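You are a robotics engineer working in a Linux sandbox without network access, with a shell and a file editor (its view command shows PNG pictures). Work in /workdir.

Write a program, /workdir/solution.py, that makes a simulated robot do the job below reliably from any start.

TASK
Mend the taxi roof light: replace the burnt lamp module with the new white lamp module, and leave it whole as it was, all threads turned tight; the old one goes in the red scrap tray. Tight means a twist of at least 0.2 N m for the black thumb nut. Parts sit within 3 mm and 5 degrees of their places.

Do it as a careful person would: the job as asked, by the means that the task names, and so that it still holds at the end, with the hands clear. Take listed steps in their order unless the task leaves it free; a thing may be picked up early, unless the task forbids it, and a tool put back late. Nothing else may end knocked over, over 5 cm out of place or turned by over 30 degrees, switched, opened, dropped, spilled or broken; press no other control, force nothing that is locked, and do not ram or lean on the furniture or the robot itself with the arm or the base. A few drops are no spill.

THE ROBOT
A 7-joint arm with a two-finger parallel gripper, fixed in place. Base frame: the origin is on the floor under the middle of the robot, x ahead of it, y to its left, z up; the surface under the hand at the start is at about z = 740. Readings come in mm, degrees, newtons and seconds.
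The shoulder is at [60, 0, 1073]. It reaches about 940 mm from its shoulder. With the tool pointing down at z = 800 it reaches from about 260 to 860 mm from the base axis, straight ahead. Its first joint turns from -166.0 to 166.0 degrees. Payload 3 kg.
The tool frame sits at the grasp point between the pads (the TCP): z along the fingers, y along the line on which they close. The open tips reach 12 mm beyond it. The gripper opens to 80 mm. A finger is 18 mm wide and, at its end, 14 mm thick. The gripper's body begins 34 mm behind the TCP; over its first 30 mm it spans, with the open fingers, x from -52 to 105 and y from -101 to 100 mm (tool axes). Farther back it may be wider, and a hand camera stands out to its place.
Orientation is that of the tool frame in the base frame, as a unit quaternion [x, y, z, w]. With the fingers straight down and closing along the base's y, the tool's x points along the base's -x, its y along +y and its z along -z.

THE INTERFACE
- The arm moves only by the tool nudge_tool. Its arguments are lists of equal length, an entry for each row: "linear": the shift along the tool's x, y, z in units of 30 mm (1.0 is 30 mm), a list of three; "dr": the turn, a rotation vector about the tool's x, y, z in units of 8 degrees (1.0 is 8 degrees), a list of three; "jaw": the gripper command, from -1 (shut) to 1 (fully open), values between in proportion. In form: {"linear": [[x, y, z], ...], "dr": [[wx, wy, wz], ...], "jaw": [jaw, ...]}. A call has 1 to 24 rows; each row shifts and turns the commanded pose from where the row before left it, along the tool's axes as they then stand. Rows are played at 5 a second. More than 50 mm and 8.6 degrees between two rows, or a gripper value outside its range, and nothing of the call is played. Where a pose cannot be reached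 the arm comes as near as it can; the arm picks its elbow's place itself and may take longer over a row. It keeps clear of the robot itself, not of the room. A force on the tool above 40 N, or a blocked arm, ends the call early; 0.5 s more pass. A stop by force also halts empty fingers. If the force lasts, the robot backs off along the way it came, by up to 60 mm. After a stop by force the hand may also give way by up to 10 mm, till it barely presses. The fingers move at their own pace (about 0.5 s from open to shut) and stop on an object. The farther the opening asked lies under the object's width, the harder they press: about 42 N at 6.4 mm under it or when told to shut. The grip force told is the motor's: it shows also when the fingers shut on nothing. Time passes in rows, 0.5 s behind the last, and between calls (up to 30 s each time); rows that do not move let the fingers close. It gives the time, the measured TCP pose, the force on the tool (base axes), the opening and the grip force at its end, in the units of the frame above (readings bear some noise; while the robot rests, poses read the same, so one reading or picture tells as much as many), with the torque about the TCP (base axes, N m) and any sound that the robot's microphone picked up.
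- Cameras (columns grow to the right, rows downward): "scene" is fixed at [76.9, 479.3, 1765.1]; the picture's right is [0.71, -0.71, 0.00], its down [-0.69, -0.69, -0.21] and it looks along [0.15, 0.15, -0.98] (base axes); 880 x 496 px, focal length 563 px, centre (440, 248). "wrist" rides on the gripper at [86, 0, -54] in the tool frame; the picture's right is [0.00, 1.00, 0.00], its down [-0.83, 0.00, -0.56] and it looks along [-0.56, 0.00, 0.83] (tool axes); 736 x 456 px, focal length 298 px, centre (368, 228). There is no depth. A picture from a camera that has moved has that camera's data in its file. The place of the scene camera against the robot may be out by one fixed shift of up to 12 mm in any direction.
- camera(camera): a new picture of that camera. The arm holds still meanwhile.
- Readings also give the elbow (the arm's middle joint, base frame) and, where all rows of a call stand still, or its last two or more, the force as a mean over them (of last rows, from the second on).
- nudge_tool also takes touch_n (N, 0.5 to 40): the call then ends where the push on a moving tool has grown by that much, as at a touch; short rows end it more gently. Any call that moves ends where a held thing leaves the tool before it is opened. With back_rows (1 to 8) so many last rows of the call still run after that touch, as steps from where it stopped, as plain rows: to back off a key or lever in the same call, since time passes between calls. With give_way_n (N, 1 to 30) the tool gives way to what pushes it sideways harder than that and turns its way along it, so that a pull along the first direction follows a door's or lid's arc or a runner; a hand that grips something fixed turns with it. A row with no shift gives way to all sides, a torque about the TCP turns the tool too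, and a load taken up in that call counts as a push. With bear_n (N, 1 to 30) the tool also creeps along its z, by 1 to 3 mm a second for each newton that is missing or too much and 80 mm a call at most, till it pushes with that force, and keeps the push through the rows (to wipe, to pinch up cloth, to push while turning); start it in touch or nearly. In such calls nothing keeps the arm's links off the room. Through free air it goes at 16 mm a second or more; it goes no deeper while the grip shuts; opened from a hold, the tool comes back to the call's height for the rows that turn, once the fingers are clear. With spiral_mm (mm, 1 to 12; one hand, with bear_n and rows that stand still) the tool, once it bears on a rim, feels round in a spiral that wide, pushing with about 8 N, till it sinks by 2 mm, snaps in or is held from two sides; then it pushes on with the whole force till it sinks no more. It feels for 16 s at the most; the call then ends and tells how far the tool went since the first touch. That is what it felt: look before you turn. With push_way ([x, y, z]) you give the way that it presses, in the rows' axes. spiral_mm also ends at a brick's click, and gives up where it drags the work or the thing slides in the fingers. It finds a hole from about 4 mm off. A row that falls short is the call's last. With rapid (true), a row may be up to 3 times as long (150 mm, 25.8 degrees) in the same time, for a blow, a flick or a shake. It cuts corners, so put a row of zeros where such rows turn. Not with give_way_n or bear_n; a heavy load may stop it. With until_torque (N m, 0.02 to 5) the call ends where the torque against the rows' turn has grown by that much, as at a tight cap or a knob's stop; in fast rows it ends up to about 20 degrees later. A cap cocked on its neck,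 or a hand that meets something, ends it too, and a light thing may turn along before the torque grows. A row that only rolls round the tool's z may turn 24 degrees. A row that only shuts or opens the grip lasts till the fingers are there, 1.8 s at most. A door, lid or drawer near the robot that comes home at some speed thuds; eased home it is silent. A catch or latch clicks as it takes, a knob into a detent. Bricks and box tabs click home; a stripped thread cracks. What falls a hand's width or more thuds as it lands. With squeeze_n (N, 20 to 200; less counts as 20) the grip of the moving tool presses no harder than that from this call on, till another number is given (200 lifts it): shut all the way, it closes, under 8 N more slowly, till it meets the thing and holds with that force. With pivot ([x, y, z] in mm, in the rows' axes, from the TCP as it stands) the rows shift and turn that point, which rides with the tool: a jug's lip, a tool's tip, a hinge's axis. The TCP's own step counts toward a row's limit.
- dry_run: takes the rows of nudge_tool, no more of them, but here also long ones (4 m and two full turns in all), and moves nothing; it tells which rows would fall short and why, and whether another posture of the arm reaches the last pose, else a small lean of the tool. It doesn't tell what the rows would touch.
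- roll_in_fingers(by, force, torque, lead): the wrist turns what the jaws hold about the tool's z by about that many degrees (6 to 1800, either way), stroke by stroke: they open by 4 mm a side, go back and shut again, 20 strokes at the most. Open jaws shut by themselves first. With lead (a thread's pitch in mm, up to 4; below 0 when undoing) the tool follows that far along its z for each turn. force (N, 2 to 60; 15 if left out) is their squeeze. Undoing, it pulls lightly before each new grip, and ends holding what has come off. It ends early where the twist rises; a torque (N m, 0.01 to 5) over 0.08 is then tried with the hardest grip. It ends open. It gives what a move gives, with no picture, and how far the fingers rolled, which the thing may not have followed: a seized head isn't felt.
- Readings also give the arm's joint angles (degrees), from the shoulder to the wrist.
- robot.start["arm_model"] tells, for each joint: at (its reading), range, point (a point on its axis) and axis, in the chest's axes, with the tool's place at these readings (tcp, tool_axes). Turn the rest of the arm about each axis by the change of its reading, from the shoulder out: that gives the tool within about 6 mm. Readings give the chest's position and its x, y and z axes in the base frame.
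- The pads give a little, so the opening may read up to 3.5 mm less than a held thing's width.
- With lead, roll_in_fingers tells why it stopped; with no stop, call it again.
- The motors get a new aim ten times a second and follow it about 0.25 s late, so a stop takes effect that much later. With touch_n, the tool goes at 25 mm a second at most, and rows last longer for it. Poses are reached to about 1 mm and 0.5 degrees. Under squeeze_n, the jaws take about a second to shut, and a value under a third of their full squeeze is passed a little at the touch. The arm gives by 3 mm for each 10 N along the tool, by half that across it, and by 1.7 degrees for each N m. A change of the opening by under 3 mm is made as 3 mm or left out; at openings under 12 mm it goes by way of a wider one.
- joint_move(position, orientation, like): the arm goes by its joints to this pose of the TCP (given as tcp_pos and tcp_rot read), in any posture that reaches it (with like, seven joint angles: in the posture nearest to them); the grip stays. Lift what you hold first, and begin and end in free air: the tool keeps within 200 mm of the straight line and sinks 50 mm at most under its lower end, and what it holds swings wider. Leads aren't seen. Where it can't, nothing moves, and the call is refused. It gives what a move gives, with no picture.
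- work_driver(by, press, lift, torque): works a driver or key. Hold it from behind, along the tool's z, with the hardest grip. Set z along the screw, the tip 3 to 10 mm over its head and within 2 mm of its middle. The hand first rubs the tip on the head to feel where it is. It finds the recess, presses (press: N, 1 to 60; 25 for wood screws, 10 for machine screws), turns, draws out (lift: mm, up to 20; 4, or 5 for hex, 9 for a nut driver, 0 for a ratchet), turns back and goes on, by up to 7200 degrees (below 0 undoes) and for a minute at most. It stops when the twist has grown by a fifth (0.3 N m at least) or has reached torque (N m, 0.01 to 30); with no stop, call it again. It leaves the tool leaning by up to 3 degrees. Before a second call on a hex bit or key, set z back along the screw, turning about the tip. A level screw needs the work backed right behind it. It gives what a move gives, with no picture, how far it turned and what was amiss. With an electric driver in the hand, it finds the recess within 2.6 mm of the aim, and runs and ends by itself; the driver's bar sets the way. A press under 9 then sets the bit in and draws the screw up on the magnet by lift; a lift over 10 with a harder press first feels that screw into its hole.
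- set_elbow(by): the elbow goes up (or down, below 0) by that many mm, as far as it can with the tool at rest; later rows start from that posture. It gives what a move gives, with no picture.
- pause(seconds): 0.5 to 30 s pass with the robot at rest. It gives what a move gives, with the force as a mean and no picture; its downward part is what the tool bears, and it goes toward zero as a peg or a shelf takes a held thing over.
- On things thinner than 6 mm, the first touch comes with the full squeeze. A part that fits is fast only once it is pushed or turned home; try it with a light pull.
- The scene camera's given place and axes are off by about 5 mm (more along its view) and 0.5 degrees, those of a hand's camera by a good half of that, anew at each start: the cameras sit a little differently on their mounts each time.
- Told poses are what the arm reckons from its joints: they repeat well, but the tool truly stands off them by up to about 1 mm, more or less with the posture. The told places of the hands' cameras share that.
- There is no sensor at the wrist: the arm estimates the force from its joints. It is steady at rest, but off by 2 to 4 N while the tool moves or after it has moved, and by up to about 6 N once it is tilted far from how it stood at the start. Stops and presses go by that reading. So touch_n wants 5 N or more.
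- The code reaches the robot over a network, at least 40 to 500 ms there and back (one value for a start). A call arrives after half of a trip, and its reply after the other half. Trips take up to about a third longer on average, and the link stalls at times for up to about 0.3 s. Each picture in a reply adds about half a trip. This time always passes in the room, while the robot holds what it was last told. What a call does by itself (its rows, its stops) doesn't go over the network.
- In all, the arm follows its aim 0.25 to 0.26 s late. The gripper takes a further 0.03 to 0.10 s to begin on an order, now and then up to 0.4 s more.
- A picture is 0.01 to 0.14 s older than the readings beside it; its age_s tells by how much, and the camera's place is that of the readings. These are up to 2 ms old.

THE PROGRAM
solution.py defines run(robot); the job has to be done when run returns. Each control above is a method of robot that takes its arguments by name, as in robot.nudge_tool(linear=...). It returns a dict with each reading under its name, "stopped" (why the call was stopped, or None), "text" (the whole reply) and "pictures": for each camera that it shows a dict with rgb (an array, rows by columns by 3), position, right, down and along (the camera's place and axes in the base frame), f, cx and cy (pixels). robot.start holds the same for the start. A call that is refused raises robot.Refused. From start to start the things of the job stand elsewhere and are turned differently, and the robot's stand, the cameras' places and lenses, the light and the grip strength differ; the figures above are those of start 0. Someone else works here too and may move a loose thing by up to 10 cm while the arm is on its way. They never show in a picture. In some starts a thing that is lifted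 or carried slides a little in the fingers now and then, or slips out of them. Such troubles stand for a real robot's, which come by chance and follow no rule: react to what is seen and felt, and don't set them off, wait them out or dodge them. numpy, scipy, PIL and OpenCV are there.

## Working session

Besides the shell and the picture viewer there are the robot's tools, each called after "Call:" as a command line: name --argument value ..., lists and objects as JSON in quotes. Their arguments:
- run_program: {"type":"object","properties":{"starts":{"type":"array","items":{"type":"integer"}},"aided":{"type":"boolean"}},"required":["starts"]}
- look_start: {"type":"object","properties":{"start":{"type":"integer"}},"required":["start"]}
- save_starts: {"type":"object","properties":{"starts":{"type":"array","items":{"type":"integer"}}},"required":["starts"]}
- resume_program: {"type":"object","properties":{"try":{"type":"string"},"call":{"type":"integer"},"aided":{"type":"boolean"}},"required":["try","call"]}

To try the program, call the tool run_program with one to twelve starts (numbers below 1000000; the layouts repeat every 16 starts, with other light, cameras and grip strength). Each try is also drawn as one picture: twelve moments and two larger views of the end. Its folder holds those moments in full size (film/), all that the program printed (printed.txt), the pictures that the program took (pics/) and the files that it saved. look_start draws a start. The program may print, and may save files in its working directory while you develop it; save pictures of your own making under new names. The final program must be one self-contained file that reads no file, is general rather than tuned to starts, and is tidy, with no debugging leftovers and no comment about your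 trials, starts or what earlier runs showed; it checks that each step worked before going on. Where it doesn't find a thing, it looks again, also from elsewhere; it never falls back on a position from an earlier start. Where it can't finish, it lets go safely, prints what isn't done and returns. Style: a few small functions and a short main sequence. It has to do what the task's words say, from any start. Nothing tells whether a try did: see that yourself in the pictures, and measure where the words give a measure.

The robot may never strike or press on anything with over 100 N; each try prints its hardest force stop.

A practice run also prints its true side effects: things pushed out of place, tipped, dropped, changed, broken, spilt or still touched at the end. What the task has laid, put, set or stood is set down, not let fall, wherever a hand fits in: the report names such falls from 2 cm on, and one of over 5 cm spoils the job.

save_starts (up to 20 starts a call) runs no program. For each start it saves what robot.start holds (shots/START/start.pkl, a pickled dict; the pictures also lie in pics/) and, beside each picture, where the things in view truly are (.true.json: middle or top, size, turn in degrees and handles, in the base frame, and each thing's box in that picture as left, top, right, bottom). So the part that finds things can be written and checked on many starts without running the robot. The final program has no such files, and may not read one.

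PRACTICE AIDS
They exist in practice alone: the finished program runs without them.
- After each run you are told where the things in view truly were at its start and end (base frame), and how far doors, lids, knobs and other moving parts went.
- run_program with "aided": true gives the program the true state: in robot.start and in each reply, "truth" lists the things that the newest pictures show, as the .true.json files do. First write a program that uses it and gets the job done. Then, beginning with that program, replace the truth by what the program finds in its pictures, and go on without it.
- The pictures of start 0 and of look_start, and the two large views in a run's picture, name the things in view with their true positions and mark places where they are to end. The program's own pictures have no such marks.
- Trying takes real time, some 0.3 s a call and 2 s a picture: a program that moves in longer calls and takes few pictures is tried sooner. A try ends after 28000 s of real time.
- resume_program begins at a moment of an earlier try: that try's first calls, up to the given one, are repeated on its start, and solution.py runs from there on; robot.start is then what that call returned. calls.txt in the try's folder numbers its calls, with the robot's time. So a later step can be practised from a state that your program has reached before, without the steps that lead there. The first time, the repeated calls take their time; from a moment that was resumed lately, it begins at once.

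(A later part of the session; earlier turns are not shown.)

Call:
run_program --starts '[32,33,34,35,37,38,41,42,43,44,46,47]' --aided true

```text
start 32: the program ran to its end; ended at 2506 s after 1083 calls; force stops 0; side effects: none; picture: runs/024_start32/film.png
truly, at the start (base frame, mm): roof light base middle [208.0, 703.0, 756.0], turned -93.0 degrees; yellow taxi hood middle [208.0, 703.0, 789.0], turned -93.0 degrees; white lamp module middle [1.0, 820.0, 747.0], turned -173.0 degrees; black thumb nut middle [214.0, 841.0, 767.0], turned -93.0 degrees; black thumb nut middle [201.0, 565.0, 767.0], turned -93.0 degrees; red scrap tray top [489.0, 562.0, 744.0], turned -37.0 degrees
truly, at the end (base frame, mm): roof light base middle [207.0, 702.0, 756.0], turned -92.0 degrees; yellow taxi hood middle [207.0, 703.0, 789.0], turned -93.0 degrees; black thumb nut middle [213.0, 840.0, 767.0], turned -5.0 degrees; black thumb nut middle [202.0, 565.0, 767.0], turned 69.0 degrees; burnt lamp module middle [489.0, 564.0, 751.0], turned -127.0 degrees; red scrap tray top [489.0, 562.0, 744.0], turned -37.0 degrees
remove_hood: the hood slipped out of the fingers
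fit_new: the new module slipped out of the fingers
refit_hood: the hood slid down in the fingers
remove_hood: the hood slipped out of the fingers
refit_hood: the hood slipped out of the fingers
refit_nut: the thumb nut slipped out of the fingers
done

start 33: the program ran to its end; ended at 2720 s after 1322 calls; force stops 0; side effects: none; picture: runs/024_start33/film.png
truly, at the start (base frame, mm): roof light base middle [290.0, 710.0, 756.0], turned -19.0 degrees; yellow taxi hood middle [290.0, 710.0, 789.0], turned -19.0 degrees; white lamp module middle [69.0, 694.0, 747.0], turned 173.0 degrees; black thumb nut middle [159.0, 756.0, 767.0], turned -19.0 degrees; black thumb nut middle [420.0, 664.0, 767.0], turned -19.0 degrees; red scrap tray top [567.0, 582.0, 744.0], turned -72.0 degrees
truly, at the end (base frame, mm): roof light base middle [289.0, 709.0, 756.0], turned -20.0 degrees; yellow taxi hood middle [290.0, 709.0, 789.0], turned -20.0 degrees; black thumb nut middle [159.0, 756.0, 767.0], turned -75.0 degrees; black thumb nut middle [419.0, 663.0, 767.0], turned -3.0 degrees; burnt lamp module middle [566.0, 581.0, 751.0], turned -72.0 degrees; red scrap tray top [567.0, 582.0, 744.0], turned -72.0 degrees
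remove_hood: the hood slipped out of the fingers
remove_hood: the hood is no longer where it was
scrap_burnt: the burnt module slipped out of the fingers
fit_new: the new module slipped out of the fingers
fit_new: the new module did not click in
refit_hood: the hood slipped out of the fingers
remove_hood: the hood slipped out of the fingers
refit_hood: the hood slipped out of the fingers
refit_nut: the thumb nut slipped out of the fingers
refit_nut: the thumb nut slipped out of the fingers
done

start 34: the program ran to its end; ended at 3838 s after 1735 calls; force stops 0; side effects: none; picture: runs/024_start34/film.png
truly, at the start (base frame, mm): roof light base middle [168.0, 688.0, 756.0], turned 9.0 degrees; yellow taxi hood middle [168.0, 688.0, 789.0], turned 9.0 degrees; white lamp module middle [79.0, 823.0, 747.0], turned 55.0 degrees; black thumb nut middle [32.0, 666.0, 767.0], turned 9.0 degrees; black thumb nut middle [304.0, 710.0, 767.0], turned 9.0 degrees; red scrap tray top [455.0, 541.0, 744.0], turned 170.0 degrees; red scrap tray middle [455.0, 541.0, 757.0], turned 170.0 degrees; red arrow face middle [578.0, 288.0, 758.0], turned 45.0 degrees
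truly, at the end (base frame, mm): roof light base middle [168.0, 688.0, 756.0], turned 10.0 degrees; yellow taxi hood middle [167.0, 600.0, 775.0], turned 8.0 degrees; white lamp module middle [105.0, 678.0, 762.0], turned 10.0 degrees; white lamp module middle [168.0, 688.0, 762.0], turned -170.0 degrees; white lamp module middle [358.0, 466.0, 747.0], turned 47.0 degrees; black thumb nut middle [-46.0, 690.0, 748.0], turned 79.0 degrees; black thumb nut middle [374.0, 661.0, 748.0], turned 140.0 degrees; burnt lamp module middle [457.0, 540.0, 751.0], turned -100.0 degrees; red scrap tray top [455.0, 541.0, 744.0], turned 170.0 degrees; red scrap tray middle [455.0, 541.0, 757.0], turned 170.0 degrees; red arrow face middle [578.0, 288.0, 758.0], turned 45.0 degrees; roof light leaflet middle [515.0, 844.0, 873.0], turned -46.0 degrees
remove_hood: the hood slipped out of the fingers
fit_new: the new module slipped out of the fingers
refit_hood: the hood slid down in the fingers
refit_hood: the hood slid down in the fingers
refit_hood: a module is out of its socket
refit_hood: the new module could not be stood up
refit_hood: the new module could not be stood up
refit_hood: the new module could not be stood up
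refit_hood: the new module could not be stood up
refit_hood: the new module could not be stood up
FAILED refit_hood

start 35: the program ran to its end; ended at 2407 s after 1349 calls; force stops 0; side effects: none; picture: runs/024_start35/film.png
truly, at the start (base frame, mm): roof light base middle [295.0, 689.0, 756.0], turned -93.0 degrees; yellow taxi hood middle [295.0, 689.0, 789.0], turned -93.0 degrees; white lamp module middle [124.0, 806.0, 747.0], turned 110.0 degrees; black thumb nut middle [302.0, 827.0, 767.0], turned -93.0 degrees; black thumb nut middle [289.0, 551.0, 767.0], turned -93.0 degrees; red scrap tray top [441.0, 524.0, 744.0], turned -44.0 degrees
truly, at the end (base frame, mm): roof light base middle [282.0, 604.0, 756.0], turned -91.0 degrees; yellow taxi hood middle [281.0, 603.0, 789.0], turned -91.0 degrees; black thumb nut middle [119.0, 754.0, 751.0], turned 152.0 degrees; burnt lamp module middle [443.0, 523.0, 751.0], turned -44.0 degrees; red scrap tray top [441.0, 524.0, 744.0], turned -44.0 degrees
remove_hood: the hood slipped out of the fingers
scrap_burnt: the burnt module slipped out of the fingers
fit_new: the new module slipped out of the fingers
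fit_new: the new module did not go into its place
refit_hood: the hood slipped out of the fingers
remove_hood: the hood slipped out of the fingers
refit_hood: the hood sits badly in the fingers
refit_hood: the hood slid down in the fingers
refit_hood: a module is out of its socket
refit_nut: the thumb nut is nowhere to be seen
refit_nut: the thumb nut is nowhere to be seen
refit_nut: the thumb nut is nowhere to be seen
refit_nut: the thumb nut could not be measured
refit_nut: the thumb nut is nowhere to be seen
refit_nut: the thumb nut is nowhere to be seen
refit_nut: the thumb nut could not be measured
refit_nut: the thumb nut could not be measured
FAILED refit_nut

start 37: the program ran to its end; ended at 1198 s after 484 calls; force stops 1, the hardest at 40 N; side effects: none; picture: runs/024_start37/film.png
truly, at the start (base frame, mm): roof light base middle [337.0, 616.0, 756.0], turned -30.0 degrees; yellow taxi hood middle [337.0, 616.0, 789.0], turned -30.0 degrees; white lamp module middle [66.0, 595.0, 747.0], turned -33.0 degrees; black thumb nut middle [217.0, 685.0, 767.0], turned -30.0 degrees; black thumb nut middle [457.0, 548.0, 767.0], turned -30.0 degrees; red scrap tray top [472.0, 330.0, 744.0], turned 63.0 degrees; red scrap tray middle [472.0, 330.0, 757.0], turned 63.0 degrees; red arrow face middle [684.0, 111.0, 758.0], turned 45.0 degrees
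truly, at the end (base frame, mm): roof light base middle [331.0, 604.0, 756.0], turned -30.0 degrees; yellow taxi hood middle [267.0, 462.0, 775.0], turned -34.0 degrees; white lamp module middle [276.0, 636.0, 762.0], turned -30.0 degrees; white lamp module middle [66.0, 595.0, 747.0], turned -33.0 degrees; white lamp module middle [387.0, 572.0, 762.0], turned -30.0 degrees; black thumb nut middle [119.0, 481.0, 748.0], turned -101.0 degrees; burnt lamp module middle [379.0, 512.0, 747.0], turned -64.0 degrees; red scrap tray top [472.0, 330.0, 744.0], turned 63.0 degrees; red scrap tray middle [472.0, 330.0, 757.0], turned 63.0 degrees; roof light leaflet middle [593.0, 674.0, 873.0], turned -48.0 degrees
remove_hood: the hood slipped out of the fingers
scrap_burnt: the burnt module slipped out of the fingers
scrap_burnt: the fingers met something on their way down
scrap_burnt: the fingers met something on their way down
scrap_burnt: the fingers met something on their way down
scrap_burnt: the fingers met something on their way down
scrap_burnt: the fingers met something on their way down
scrap_burnt: the fingers met something on their way down
scrap_burnt: the fingers met something on their way down
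FAILED scrap_burnt

start 38: the program ran to its end; ended at 2007 s after 837 calls; force stops 0; side effects: none; picture: runs/024_start38/film.png
truly, at the start (base frame, mm): roof light base middle [234.0, 590.0, 756.0], turned 5.0 degrees; yellow taxi hood middle [234.0, 590.0, 789.0], turned 5.0 degrees; white lamp module middle [147.0, 758.0, 747.0], turned -75.0 degrees; black thumb nut middle [97.0, 579.0, 767.0], turned 5.0 degrees; black thumb nut middle [372.0, 601.0, 767.0], turned 5.0 degrees; red scrap tray top [527.0, 387.0, 744.0], turned -15.0 degrees
truly, at the end (base frame, mm): roof light base middle [218.0, 590.0, 756.0], turned 5.0 degrees; yellow taxi hood middle [241.0, 489.0, 775.0], turned 12.0 degrees; white lamp module middle [155.0, 585.0, 762.0], turned 5.0 degrees; white lamp module middle [218.0, 590.0, 762.0], turned 5.0 degrees; white lamp module middle [282.0, 595.0, 762.0], turned 5.0 degrees; black thumb nut middle [-1.0, 600.0, 748.0], turned -3.0 degrees; black thumb nut middle [435.0, 525.0, 748.0], turned 149.0 degrees; burnt lamp module middle [528.0, 390.0, 751.0], turned -105.0 degrees; red scrap tray top [528.0, 387.0, 744.0], turned -15.0 degrees; red scrap tray middle [528.0, 387.0, 757.0], turned -15.0 degrees
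remove_hood: the hood slipped out of the fingers
scrap_burnt: the burnt module slipped out of the fingers
fit_new: the new module slipped out of the fingers
refit_hood: the hood slipped out of the fingers
refit_hood: the arm was stopped on its way
refit_hood: the hood could not be lifted
remove_hood: the hood slipped out of the fingers
remove_hood: the hood slipped out of the fingers
remove_hood: the arm was stopped on its way
remove_hood: the arm was stopped on its way
remove_hood: the arm was stopped on its way
remove_hood: the arm was stopped on its way
remove_hood: the arm was stopped on its way
remove_hood: the arm was stopped on its way
FAILED remove_hood

start 41: the program ran to its end; ended at 2627 s after 1081 calls; force stops 0; side effects: none; picture: runs/024_start41/film.png
truly, at the start (base frame, mm): roof light base middle [400.0, 602.0, 756.0], turned -91.0 degrees; yellow taxi hood middle [400.0, 602.0, 789.0], turned -91.0 degrees; white lamp module middle [263.0, 811.0, 747.0], turned -75.0 degrees; black thumb nut middle [403.0, 740.0, 767.0], turned -91.0 degrees; black thumb nut middle [397.0, 464.0, 767.0], turned -91.0 degrees; red scrap tray top [510.0, 328.0, 744.0], turned -37.0 degrees
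truly, at the end (base frame, mm): roof light base middle [399.0, 602.0, 756.0], turned -91.0 degrees; yellow taxi hood middle [399.0, 601.0, 789.0], turned -91.0 degrees; black thumb nut middle [401.0, 740.0, 767.0], turned 107.0 degrees; black thumb nut middle [397.0, 464.0, 767.0], turned 34.0 degrees; burnt lamp module middle [513.0, 329.0, 751.0], turned -127.0 degrees; red scrap tray top [511.0, 328.0, 744.0], turned -37.0 degrees; red scrap tray middle [511.0, 328.0, 757.0], turned -37.0 degrees
remove_hood: the hood slipped out of the fingers
fit_new: the new module slipped out of the fingers
refit_hood: the hood slipped out of the fingers
remove_hood: the hood slipped out of the fingers
refit_hood: the hood slipped out of the fingers
done

start 42: the program ran to its end; ended at 1534 s after 595 calls; force stops 1, the hardest at 47 N; side effects: none; picture: runs/024_start42/film.png
truly, at the start (base frame, mm): roof light base middle [235.0, 703.0, 756.0], turned -50.0 degrees; yellow taxi hood middle [235.0, 703.0, 789.0], turned -50.0 degrees; white lamp module middle [64.0, 659.0, 747.0], turned -114.0 degrees; black thumb nut middle [147.0, 809.0, 767.0], turned -50.0 degrees; black thumb nut middle [324.0, 597.0, 767.0], turned -50.0 degrees; red scrap tray top [521.0, 602.0, 744.0], turned -76.0 degrees; red arrow face middle [613.0, 323.0, 758.0], turned 45.0 degrees
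truly, at the end (base frame, mm): roof light base middle [260.0, 706.0, 756.0], turned -25.0 degrees; yellow taxi hood middle [345.0, 779.0, 764.0], turned -32.0 degrees; white lamp module middle [202.0, 733.0, 762.0], turned -25.0 degrees; white lamp module middle [260.0, 706.0, 762.0], turned -25.0 degrees; white lamp module middle [318.0, 679.0, 762.0], turned -25.0 degrees; black thumb nut middle [15.0, 721.0, 748.0], turned 36.0 degrees; black thumb nut middle [378.0, 525.0, 748.0], turned -4.0 degrees; burnt lamp module middle [523.0, 602.0, 751.0], turned -166.0 degrees; red scrap tray top [522.0, 601.0, 744.0], turned -76.0 degrees; roof light leaflet middle [586.0, 848.0, 873.0], turned -50.0 degrees; red scrap tray middle [522.0, 601.0, 757.0], turned -76.0 degrees
remove_hood: the hood slipped out of the fingers
fit_new: the new module slipped out of the fingers
refit_hood: the hood slid down in the fingers
refit_hood: the hood met something on its way down
refit_hood: the hood met something on its way down
refit_hood: it is out of the arm's reach
refit_hood: it is out of the arm's reach
refit_hood: it is out of the arm's reach
refit_hood: it is out of the arm's reach
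refit_hood: it is out of the arm's reach
FAILED refit_hood

start 43: the program ran to its end; ended at 3778 s after 1233 calls; force stops 0; side effects: none; picture: runs/024_start43/film.png
truly, at the start (base frame, mm): roof light base middle [104.0, 574.0, 756.0], turned -50.0 degrees; yellow taxi hood middle [104.0, 574.0, 789.0], turned -50.0 degrees; white lamp module middle [242.0, 559.0, 747.0], turned -18.0 degrees; black thumb nut middle [15.0, 679.0, 767.0], turned -50.0 degrees; black thumb nut middle [194.0, 469.0, 767.0], turned -50.0 degrees; red scrap tray top [405.0, 460.0, 744.0], turned 19.0 degrees
truly, at the end (base frame, mm): roof light base middle [127.0, 547.0, 756.0], turned -50.0 degrees; yellow taxi hood middle [330.0, 315.0, 782.0], turned -48.0 degrees; white lamp module middle [86.0, 595.0, 762.0], turned -50.0 degrees; white lamp module middle [242.0, 559.0, 747.0], turned -18.0 degrees; white lamp module middle [169.0, 498.0, 762.0], turned -50.0 degrees; black thumb nut middle [104.0, 752.0, 748.0], turned -118.0 degrees; black thumb nut middle [329.0, 587.0, 748.0], turned 62.0 degrees; burnt lamp module middle [127.0, 547.0, 762.0], turned -50.0 degrees; red scrap tray top [405.0, 460.0, 744.0], turned 19.0 degrees; red scrap tray middle [405.0, 460.0, 757.0], turned 19.0 degrees; red arrow face middle [648.0, 217.0, 758.0], turned 45.0 degrees
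remove_hood: the hood slid down in the fingers
remove_hood: the hood met something on its way down
remove_hood: the hood met something on its way down
remove_hood: the hood met something on its way down
remove_hood: the hood met something on its way down
remove_hood: the hood met something on its way down
remove_hood: the hood could not be stood up
remove_hood: the hood met something on its way down
FAILED remove_hood

start 44: the program ran to its end; ended at 2907 s after 1224 calls; force stops 0; side effects: none; picture: runs/024_start44/film.png
truly, at the start (base frame, mm): roof light base middle [223.0, 670.0, 756.0], turned -18.0 degrees; yellow taxi hood middle [223.0, 670.0, 789.0], turned -18.0 degrees; white lamp module middle [63.0, 840.0, 747.0], turned 148.0 degrees; black thumb nut middle [92.0, 712.0, 767.0], turned -18.0 degrees; black thumb nut middle [354.0, 627.0, 767.0], turned -18.0 degrees; red scrap tray top [410.0, 442.0, 744.0], turned -53.0 degrees
truly, at the end (base frame, mm): roof light base middle [223.0, 670.0, 756.0], turned -18.0 degrees; yellow taxi hood middle [223.0, 670.0, 789.0], turned -18.0 degrees; black thumb nut middle [92.0, 712.0, 767.0], turned 120.0 degrees; black thumb nut middle [354.0, 628.0, 767.0], turned 34.0 degrees; burnt lamp module middle [410.0, 442.0, 751.0], turned 37.0 degrees; red scrap tray top [410.0, 442.0, 744.0], turned -53.0 degrees; red scrap tray middle [410.0, 442.0, 757.0], turned -53.0 degrees
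remove_hood: the hood slipped out of the fingers
refit_hood: the hood slipped out of the fingers
remove_hood: the hood slipped out of the fingers
refit_hood: the hood slid down in the fingers
refit_hood: a module is out of its socket
refit_nut: the thumb nut slipped out of the fingers
done

start 46: the program ran to its end; ended at 2171 s after 915 calls; force stops 0; side effects: none; picture: runs/024_start46/film.png
truly, at the start (base frame, mm): roof light base middle [327.0, 724.0, 756.0], turned 2.0 degrees; yellow taxi hood middle [327.0, 724.0, 789.0], turned 2.0 degrees; white lamp module middle [214.0, 851.0, 747.0], turned 64.0 degrees; black thumb nut middle [189.0, 720.0, 767.0], turned 2.0 degrees; black thumb nut middle [465.0, 728.0, 767.0], turned 2.0 degrees; red scrap tray top [505.0, 545.0, 744.0], turned -38.0 degrees; red scrap tray middle [505.0, 545.0, 757.0], turned -38.0 degrees; red arrow face middle [719.0, 288.0, 758.0], turned 45.0 degrees
truly, at the end (base frame, mm): roof light base middle [277.0, 685.0, 756.0], turned 8.0 degrees; yellow taxi hood middle [270.0, 585.0, 775.0], turned -9.0 degrees; white lamp module middle [213.0, 677.0, 764.0], turned 7.0 degrees; white lamp module middle [277.0, 685.0, 762.0], turned -172.0 degrees; white lamp module middle [340.0, 694.0, 762.0], turned 8.0 degrees; black thumb nut middle [88.0, 735.0, 748.0], turned 91.0 degrees; black thumb nut middle [615.0, 495.0, 748.0], turned 138.0 degrees; burnt lamp module middle [576.0, 623.0, 751.0], turned -150.0 degrees; red scrap tray top [602.0, 635.0, 744.0], turned -63.0 degrees; red scrap tray middle [602.0, 635.0, 757.0], turned -63.0 degrees
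remove_hood: the hood slipped out of the fingers
scrap_burnt: the burnt module slipped out of the fingers
fit_new: the new module slipped out of the fingers
refit_hood: the hood slid down in the fingers
remove_hood: the hood slipped out of the fingers
refit_hood: the hood sits badly in the fingers
refit_hood: the hood slipped out of the fingers
refit_hood: the hood could not be lifted
refit_hood: a module is out of its socket
refit_hood: the fingers met something on their way down
refit_hood: the fingers met something on their way down
refit_hood: the fingers met something on their way down
refit_hood: the fingers met something on their way down
FAILED refit_hood

start 47: the program ran to its end; ended at 2077 s after 1118 calls; force stops 2, the hardest at 43 N; side effects: none; picture: runs/024_start47/film.png
truly, at the start (base frame, mm): roof light base middle [682.0, 231.0, 756.0], turned -94.0 degrees; yellow taxi hood middle [682.0, 231.0, 789.0], turned -94.0 degrees; white lamp module middle [768.0, 206.0, 747.0], turned 73.0 degrees; black thumb nut middle [690.0, 369.0, 767.0], turned -94.0 degrees; black thumb nut middle [673.0, 94.0, 767.0], turned -94.0 degrees; red scrap tray top [685.0, -89.0, 744.0], turned -91.0 degrees; red scrap tray middle [685.0, -89.0, 757.0], turned -91.0 degrees; red arrow face middle [712.0, -305.0, 758.0], turned 0.0 degrees
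truly, at the end (base frame, mm): roof light base middle [681.0, 231.0, 756.0], turned -93.0 degrees; yellow taxi hood middle [681.0, 230.0, 789.0], turned -93.0 degrees; black thumb nut middle [689.0, 369.0, 767.0], turned -82.0 degrees; black thumb nut middle [673.0, 93.0, 767.0], turned -81.0 degrees; burnt lamp module middle [683.0, -90.0, 753.0], turned 89.0 degrees; red scrap tray top [685.0, -89.0, 744.0], turned -91.0 degrees; red scrap tray middle [685.0, -89.0, 757.0], turned -91.0 degrees
remove_hood: the hood slipped out of the fingers
scrap_burnt: the burnt module slipped out of the fingers
fit_new: the new module slipped out of the fingers
refit_hood: the hood slid down in the fingers
remove_hood: the arm was stopped on its way
remove_hood: the hood slid down in the fingers
refit_hood: the hood slipped out of the fingers
refit_nut: the thumb nut slipped out of the fingers
done
```

```bash
cd /workdir; cat dev/mk.sh; wc -l dev/p*.py; cat dev/p1.py dev/p3.py
```

```text
cd /workdir/dev; cat p1.py p3.py p4.py p5.py p6.py > final.py
if [ "$1" = final ]; then cp final.py ../solution.py; else cat final.py dbg.py $1 > ../solution.py; fi
python3 -m py_compile ../solution.py; wc -l final.py
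  223 dev/p1.py
  160 dev/p3.py
  106 dev/p4.py
  278 dev/p5.py
  716 dev/p6.py
 1483 total
"""Mend the taxi roof light: open it, swap the burnt lamp module, close it tight again.

Lengths are in mm and angles in degrees. Poses are 4x4 matrices in the robot's base frame;
a thing's origin is the middle of its foot, with x along its length.
"""
import itertools
from collections import namedtuple

import cv2
import numpy as np
from scipy import ndimage
from scipy.optimize import least_squares, minimize
from scipy.spatial import ConvexHull
from scipy.spatial.transform import Rotation

TABLE = 740.0
DECK = 14.0                      # top of the light's base plate
TAB = 5.0                        # thickness of the hood's tabs
RIM = 5.0                        # height of the sockets' rims
STUDS = (-138.0, 138.0)          # places along the base
SOCKETS = (-64.0, 0.0, 64.0)


class Trouble(Exception):
    """A step of the job could not be done."""


# ---------------------------------------------------------------- poses

def pose(x=0.0, y=0.0, z=0.0, yaw=0.0, pitch=0.0, roll=0.0):
    matrix = np.eye(4)
    matrix[:3, :3] = Rotation.from_euler("ZYX", [yaw, pitch, roll], degrees=True).as_matrix()
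    matrix[:3, 3] = x, y, z
    return matrix


def tool_pose(point, yaw, lean=0.0):
    """Fingers down, camera toward `yaw`; a positive lean raises the camera."""
    return pose(*point, yaw, -lean, 180.0)


def shifted(matrix, x=0.0, y=0.0, z=0.0):
    return pose(x, y, z) @ matrix


def on_table(matrix):
    return pose(*place_of(matrix)[:2], TABLE, yaw_of(matrix))


def apply(matrix, points):
    return np.asarray(points) @ matrix[:3, :3].T + matrix[:3, 3]


def local(matrix, points):
    return (np.asarray(points) - matrix[:3, 3]) @ matrix[:3, :3]


def place_of(matrix):
    return matrix[:3, 3]


def yaw_of(matrix):
    return np.degrees(np.arctan2(matrix[1, 0], matrix[0, 0]))


def tilt_of(matrix):
    return np.degrees(np.arccos(np.clip(matrix[2, 2], -1, 1)))


def turn_of(matrix):
    return Rotation.from_matrix(matrix[:3, :3]).as_rotvec(degrees=True)


def relative(a, b):
    """Pose b in the frame of pose a."""
    return np.linalg.solve(a, b)


def apart(a, b):
    """Distance and angle between two poses."""
    step = relative(a, b)
    return np.linalg.norm(place_of(step)), np.linalg.norm(turn_of(step))


def wrap(angle, period=360.0):
    return (angle + period / 2) % period - period / 2


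def aligned(matrix, yaw, period):
    """The same pose of a symmetric part, named so that its yaw is nearest to the given one."""
    return matrix @ pose(yaw=period * np.round((yaw - yaw_of(matrix)) / period))


# ---------------------------------------------------------------- shapes of the parts

def rectangle(length, width, z, x=0.0, y=0.0):
    return np.array([[x + i * length / 2, y + j * width / 2, z]
                     for i, j in ((1, 1), (-1, 1), (-1, -1), (1, -1), (1, 1))])


def circle(radius, z, x=0.0, sides=16):
    angles = np.radians(np.linspace(0, 360, sides + 1))
    return np.column_stack([x + radius * np.cos(angles), radius * np.sin(angles), z + 0 * angles])


def block(length, width, bottom, top, x=0.0, y=0.0, fillet=0.0):
    core = np.vstack([rectangle(length - 2 * fillet, width - 2 * fillet, z, x, y)
                      for z in (bottom + fillet, top - fillet)])
    ball = [np.array(d) / np.linalg.norm(d) for d in itertools.product((-1, 0, 1), repeat=3) if any(d)]
    return np.vstack([core + fillet * d for d in ball])


def turned(profile, x=0.0, sides=16):
    return np.vstack([circle(radius, z, x, sides) for radius, z in profile])


def faces_of(solid):
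    return np.unique(ConvexHull(solid).equations.round(5), axis=0)


def edges_of(solid):
    """Both ends of each edge of a convex solid, and the normals of the two faces that meet there."""
    hull = ConvexHull(solid)
    normals = hull.equations[:, :3]
    for face, neighbours in enumerate(hull.neighbors):
        for k, other in enumerate(neighbours):
            if other > face and normals[face] @ normals[other] < 0.999:
                yield *solid[np.delete(hull.simplices[face], k)], normals[face], normals[other]


def cloud(low, high, pitch=12.0):
    """Points on the bottom and the top of a box."""
    xs, ys = (np.linspace(a, b, int((b - a) / pitch) + 2) for a, b in zip(low[:2], high[:2]))
    return np.array(list(itertools.product(xs, ys, (low[2], high[2]))))


class Shape:
    """Convex solids, pegs of another colour and lines seen on them, and screens that may hide some of it."""

    def __init__(self, solids, pegs=(), lines=(), screens=(), spacing=2.0):
        self.solids = [faces_of(solid) for solid in [*solids, *pegs, *screens]]
        self.boxes = [(solid.min(axis=0), solid.max(axis=0)) for solid in [*solids, *pegs, *screens]]
        self.cloud = np.vstack([cloud(*box) for box in self.boxes])
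        self.corners = np.vstack(solids)[ConvexHull(np.vstack(solids)).vertices]
        self.middle = (self.corners.min(axis=0) + self.corners.max(axis=0)) / 2
        edges = [edge for solid in solids for edge in edges_of(solid)]
        edges += [(a, b, -left, -right) for peg in pegs for a, b, left, right in edges_of(peg)]
        edges += [(a, b, (0, 0, 1), (0, 0, -1)) for line in lines for a, b in zip(line, line[1:])]
        samples = []
        for a, b, left, right in edges:
            length = np.linalg.norm(b - a)
            count = int(np.ceil(length / spacing))
            samples += [(a + (b - a) * (k + 0.5) / count, (b - a) / length, left, right) for k in range(count)]
        self.points, self.tangents, self.left, self.right = np.array(samples).transpose(1, 0, 2)

    def hides(self, at, points, eye):
        """Which of the points the shape, standing at `at`, hides from `eye`."""
        points, eye = local(at, points), local(at, eye)
        hidden = np.zeros(len(points), bool)
        for faces in self.solids:
            start = points @ faces[:, :3].T + faces[:, 3] + 0.05
            rate = (eye - points) @ faces[:, :3].T + 1e-9
            enter = np.where(rate < 0, -start / rate, 0).max(axis=1)
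            leave = np.where(rate > 0, -start / rate, 1).min(axis=1)
            hidden |= enter < leave
        return hidden

    def outline(self, at, eye):
        """Which edge samples lie between a face turned to `eye` and one turned away."""
        sight = local(at, eye) - self.points
        return np.flatnonzero((sight * self.left).sum(axis=1) * (sight * self.right).sum(axis=1) < 0)

    def resting(self, turn):
        """The turned shape, set on its lowest corner."""
        corner = self.corners[apply(turn, self.corners)[:, 2].argmin()]
        return shifted(turn, *(corner * (1, 1, 0) - apply(turn, corner)))

    def lying(self, turn):
        """The turned shape, resting with its middle over the origin."""
        rest = self.resting(turn)
        return shifted(rest, *-apply(rest, self.middle)[:2])

    def distance(self, at, points):
        """About how near the nearest of the points is; never too much."""
        points, nearest = local(at, points), np.inf
        for box, faces in zip(self.boxes, self.solids):
            gaps = np.linalg.norm(points - points.clip(*box), axis=1)
            near = gaps < 20
            gaps[near] = np.maximum(gaps[near], (points[near] @ faces[:, :3].T + faces[:, 3]).max(axis=1))
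            nearest = min(nearest, gaps.min())
        return nearest


def finger(side):
    """A solid that encloses one finger, in the tool frame with the jaws shut."""
    return np.vstack([rectangle(width, thick, z, y=side * thick / 2)
                      for width, thick, z in ((19, 15, 12), (21, 19, -8), (24, 29, -34))])


def holder(x, end):
    """The outer rim of one of the two brackets of a module's socket."""
    return np.array([[x + end * along, across, DECK + RIM]
                     for along, across in ((14, -12.4), (26.4, -12.4), (26.4, 12.4), (14, 12.4))])


def base_shape(filled):
    """The light's base with modules in the given sockets."""
    return Shape([block(320, 70, 0, DECK, fillet=3)], [turned([(3, DECK), (3, 30.7), (1.7, 32)], x) for x in STUDS],
                 [holder(x, end) for x in SOCKETS for end in (-1, 1)],
                 [block(47, 19, DECK, DECK + 16, x) for x in filled], spacing=3)


BASE = base_shape(SOCKETS)
HOOD = Shape([np.vstack([rectangle(210, 57.6, 0), rectangle(209.4, 38, 70)]), *(block(54, 36, 0, TAB, x) for x in (-129, 129))],
             lines=[circle(3.6, TAB, x) for x in STUDS], spacing=3)
NUT = Shape([turned([(14, 6), (14, 17)], sides=10), turned([(7.5, 0), (7.5, 6)])], lines=[circle(3, 17), circle(3, 0)])
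MODULE = Shape([block(46.2, 18.2, 0, 15.1, fillet=1.5)], [turned([(5, 15.1), (3.8, 16.6)], x) for x in (-14, 0, 14)])
TRAY = Shape([np.vstack([turned([(10, 0), (10, 35)]) + corner for corner in rectangle(87, 117, 0)])], spacing=4)
FINGERS = {side: Shape([finger(side)], spacing=10) for side in (-1, 1)}
HAND = np.vstack([cloud((-32, -103, -100), (32, 103, -34)),       # the gripper's body,
                  cloud((-52, -45, -64), (-32, 45, -44)),
                  cloud((-75, -45, -130), (-32, 45, -64)),        # its rear housing
                  cloud((32, -25, -100), (112, 25, -49))])        # and the camera


# ---------------------------------------------------------------- seeing

LYING = (10, 10, 0, 10, 0, 0)                 # freedom of a part that lies flat (see fit)

Match = namedtuple("Match", "view points normals edges found lengthwise")


def colours_of(image):
    """Masks of the colours that matter, judged against the table's tan to be rid of the colour cast."""
    red, green, blue = image.transpose(2, 0, 1)
    tan = (green > 0.76 * red) & (green < 0.98 * red) & (blue > 0.45 * red) & (green - blue > 0.14 * red) & (red > 70)
    red, green, blue = (image / np.median(image[tan] if tan.any() else image[0], axis=0)).transpose(2, 0, 1)
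    return {"table": (abs(green - red) < 0.1 * red) & (blue > 0.78 * green) & (blue < 1.11 * green) & (green > 0.4),
            "white": (blue > 1.14 * green) & (green > 0.9 * red) & (green > 0.8),
            "dark": (blue > 0.95 * green) & (green > 0.78 * red) & (green < np.where(blue > 1.1 * green, 0.72, 0.55)),
            "yellow": (blue < np.where(green > 1.2, 0.9, 0.62) * green) & (green > 0.8 * red) & (green > 0.25),
            "red": (green < 0.68 * red) & (red > 0.3)}


def closed(mask, gap):
    return cv2.morphologyEx(mask.astype(np.uint8), cv2.MORPH_CLOSE, np.ones((gap, gap)))


def blobs(mask):
    """The convex outline of each patch of a mask, and the share of it that the patch fills."""
    for contour in cv2.findContours(closed(mask, 3), cv2.RETR_EXTERNAL, cv2.CHAIN_APPROX_SIMPLE)[0]:
        if cv2.contourArea(contour) > 30:
            hull = cv2.convexHull(contour).astype(np.float32)
            yield hull, cv2.contourArea(contour) / cv2.contourArea(hull)


def large_patches(mask, share):
    """The patches of a mask that have at least that share of the largest one's area, without specks."""
    patches = ndimage.label(ndimage.binary_opening(ndimage.median_filter(mask, 5), iterations=3))[0]
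    sizes = np.bincount(patches[patches > 0], minlength=2)
    return sizes[patches] >= max(share * sizes.max(), 1)


def overlap(a, b):
    both = cv2.intersectConvexConvex(a, b)[0]
    return both / max(cv2.contourArea(a) + cv2.contourArea(b) - both, 1.0)


class View:
    """A picture with its camera, and the shapes (with their poses) that may hide something in it."""

    def __init__(self, picture, mount, screens):
        self.image = cv2.GaussianBlur(picture["rgb"].astype(np.float32), (0, 0), 0.7) + 1
        self.colours = colours_of(self.image)
        self.told = np.eye(4)
        self.told[:3] = np.column_stack([picture[key] for key in ("right", "down", "along", "position")])
        self.camera = self.told @ mount
        self.focal, self.centre = picture["f"], np.array([picture["cx"], picture["cy"]]) - 0.5
        self.screens = screens

    def project(self, points):
        seen = local(self.camera, points)
        return self.centre + self.focal * seen[..., :2] / np.maximum(seen[..., 2:], 1.0)

    def at_height(self, pixel, z):
        ray = self.camera[:3, :3] @ [*(pixel - self.centre) / self.focal, 1]
        return place_of(self.camera) + ray * (z - self.camera[2, 3]) / min(ray[2], -0.01)

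    def inside(self, pixels, border=4):
        return ((pixels > border) & (pixels < np.array(self.image.shape[1::-1]) - border)).all(axis=-1)

    def sees(self, points, screens):
        seen = self.inside(self.project(points))
        for screen, at in screens.values():
            seen[seen] = ~screen.hides(at, points[seen], place_of(self.camera))
        return seen

    def sample(self, mask, points):
        pixels = np.moveaxis(self.project(points)[..., ::-1], -1, 0)
        return ndimage.map_coordinates(mask, pixels, order=0)

    def hull(self, shape, at):
        return cv2.convexHull(self.project(apply(at, shape.corners)).astype(np.float32))


def match_edges(view, part, placed, search):
    """Pair each visible outline sample with a strong picture edge near it, best one where the part's colour ends."""
    shape, at = placed[part]
    shown = shape.outline(at, place_of(view.camera))
    shown = shown[view.sees(apply(at, shape.points[shown]), {**view.screens, **placed})]
    points = apply(at, shape.points[shown])
    pixels = view.project(points)
    along, outward = (view.project(points + 0.1 * way[shown] @ at[:3, :3].T) - pixels
                      for way in (shape.tangents, shape.left + shape.right))
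    normals = along[:, ::-1] * (1, -1) / (np.linalg.norm(along, axis=1, keepdims=True) + 1e-9)
    normals[(normals * outward).sum(axis=1) < 0] *= -1
    steps = np.arange(-search - 2, search + 2.1, 0.5)
    grid = (pixels[:, None] + steps[:, None] * normals[:, None]).T[::-1]
    *rgb, own = (ndimage.map_coordinates(layer, grid, float, order=1, mode="nearest").T
                 for layer in (*view.image.transpose(2, 0, 1), view.colours[part.colour]))
    slope = 2 * np.linalg.norm(np.gradient(rgb, axis=2), axis=0)
    before, here, after = slope[:, 3:-5], slope[:, 4:-4], slope[:, 5:-3]
    peaks = (here >= before) & (here > after) & (here > 4)
    fitting = 0.2 + outward.any(axis=1, keepdims=True) * own[:, :-8] * (1 - 0.7 * own[:, 8:])
    best = (peaks * fitting * np.sqrt(here) * np.exp(-(steps[4:-4] / search) ** 2)).argmax(axis=1)
    pick = np.arange(len(points)), best
    offset = steps[4:-4][best] + 0.25 * (after - before)[pick] / np.maximum((2 * here - before - after)[pick], 1e-3)
    return Match(view, points, normals, pixels + offset[:, None] * normals, peaks[pick], abs(shape.tangents[shown, 0]) > 0.9)


def fit(part, guess, views, freedom, searches=(8, 5, 3, 2), riders=(), mount_freedom=None):
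    """Refine a pose till the part's outline, and that of its riders, lies on the pictures' edges.

    `freedom` is the expected error in x, y, z, yaw, pitch and roll; with `mount_freedom` the camera's
    seat on its mount is fitted too. Returns the pose and the share of the outline that was confirmed."""
    def posed(change):
        if mount_freedom:
            for view, camera in zip(views, cameras):
                view.camera = camera @ pose(*change[6:] * mount_freedom)
        return guess @ pose(*change[:6] * freedom)

    def misses(change):
        move = posed(change) @ np.linalg.inv(at)
        return np.concatenate([((m.view.project(apply(move, m.points)) - m.edges) * m.normals).sum(axis=1) for m in matches])

    cameras = [view.camera for view in views]
    change = np.zeros(12 if mount_freedom else 6)
    for search in searches:
        at = posed(change)
        placed = {part: (part.shape, at), **{rider: (rider.shape, at @ rider.offset) for rider in riders}}
        matches = [match_edges(view, member, placed, search) for view in views for member in placed]
        found = np.concatenate([m.found for m in matches])
        for _ in range(3):
            weights = found / np.hypot(1, 4 * misses(change) / search)
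            change = least_squares(lambda c: np.concatenate([weights * misses(c), c]), change, method="lm").x
    confirmed, lengthwise = found & (abs(misses(change)) < 1.2), np.concatenate([m.lengthwise for m in matches])
    return posed(change), np.mean([confirmed[kind].mean() for kind in (lengthwise, ~lengthwise) if kind.sum() > 10] or 0)


def best_fit(part, views, freedom, others, riders=()):
    """Fit from where the part is thought to be and, unless that is convincing, from other starts around there."""
    fits = []
    for start in (pose(), *others):
        fits.append(fit(part, part.at @ start, views, freedom, (16, 10, 6, 3, 2), riders))
        if fits[-1][1] > 0.88:
            break
    return max(fits, key=lambda result: result[1])


def sightings(view, part, foot):
    """Poses, with the foot at that height, in which the part covers a patch of its colour; each with a score."""
    for hull, filled in blobs(view.colours[part.colour]):
        def unlike(numbers):
            return 1 - overlap(hull, view.hull(part.shape, pose(*numbers[:2], foot, numbers[2])))

        x, y, _ = view.at_height(np.array(cv2.minAreaRect(hull)[0]), foot + part.shape.middle[2])
        guess = min(([x, y, yaw] for yaw in range(0, part.period, 12)), key=unlike)
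        if filled > 0.6 and unlike(guess) < 0.55 and np.hypot(x, y) < 1000:
            options = {"initial_simplex": guess + 5 * np.eye(4, 3), "xatol": 0.3, "fatol": 1}
            best = minimize(unlike, guess, method="Nelder-Mead", options=options)
            if best.fun < 0.3:
                at, share = fit(part, pose(*best.x[:2], foot, best.x[2]), [view], LYING, (4, 3, 2))
                yield share - 2 * best.fun, at
```

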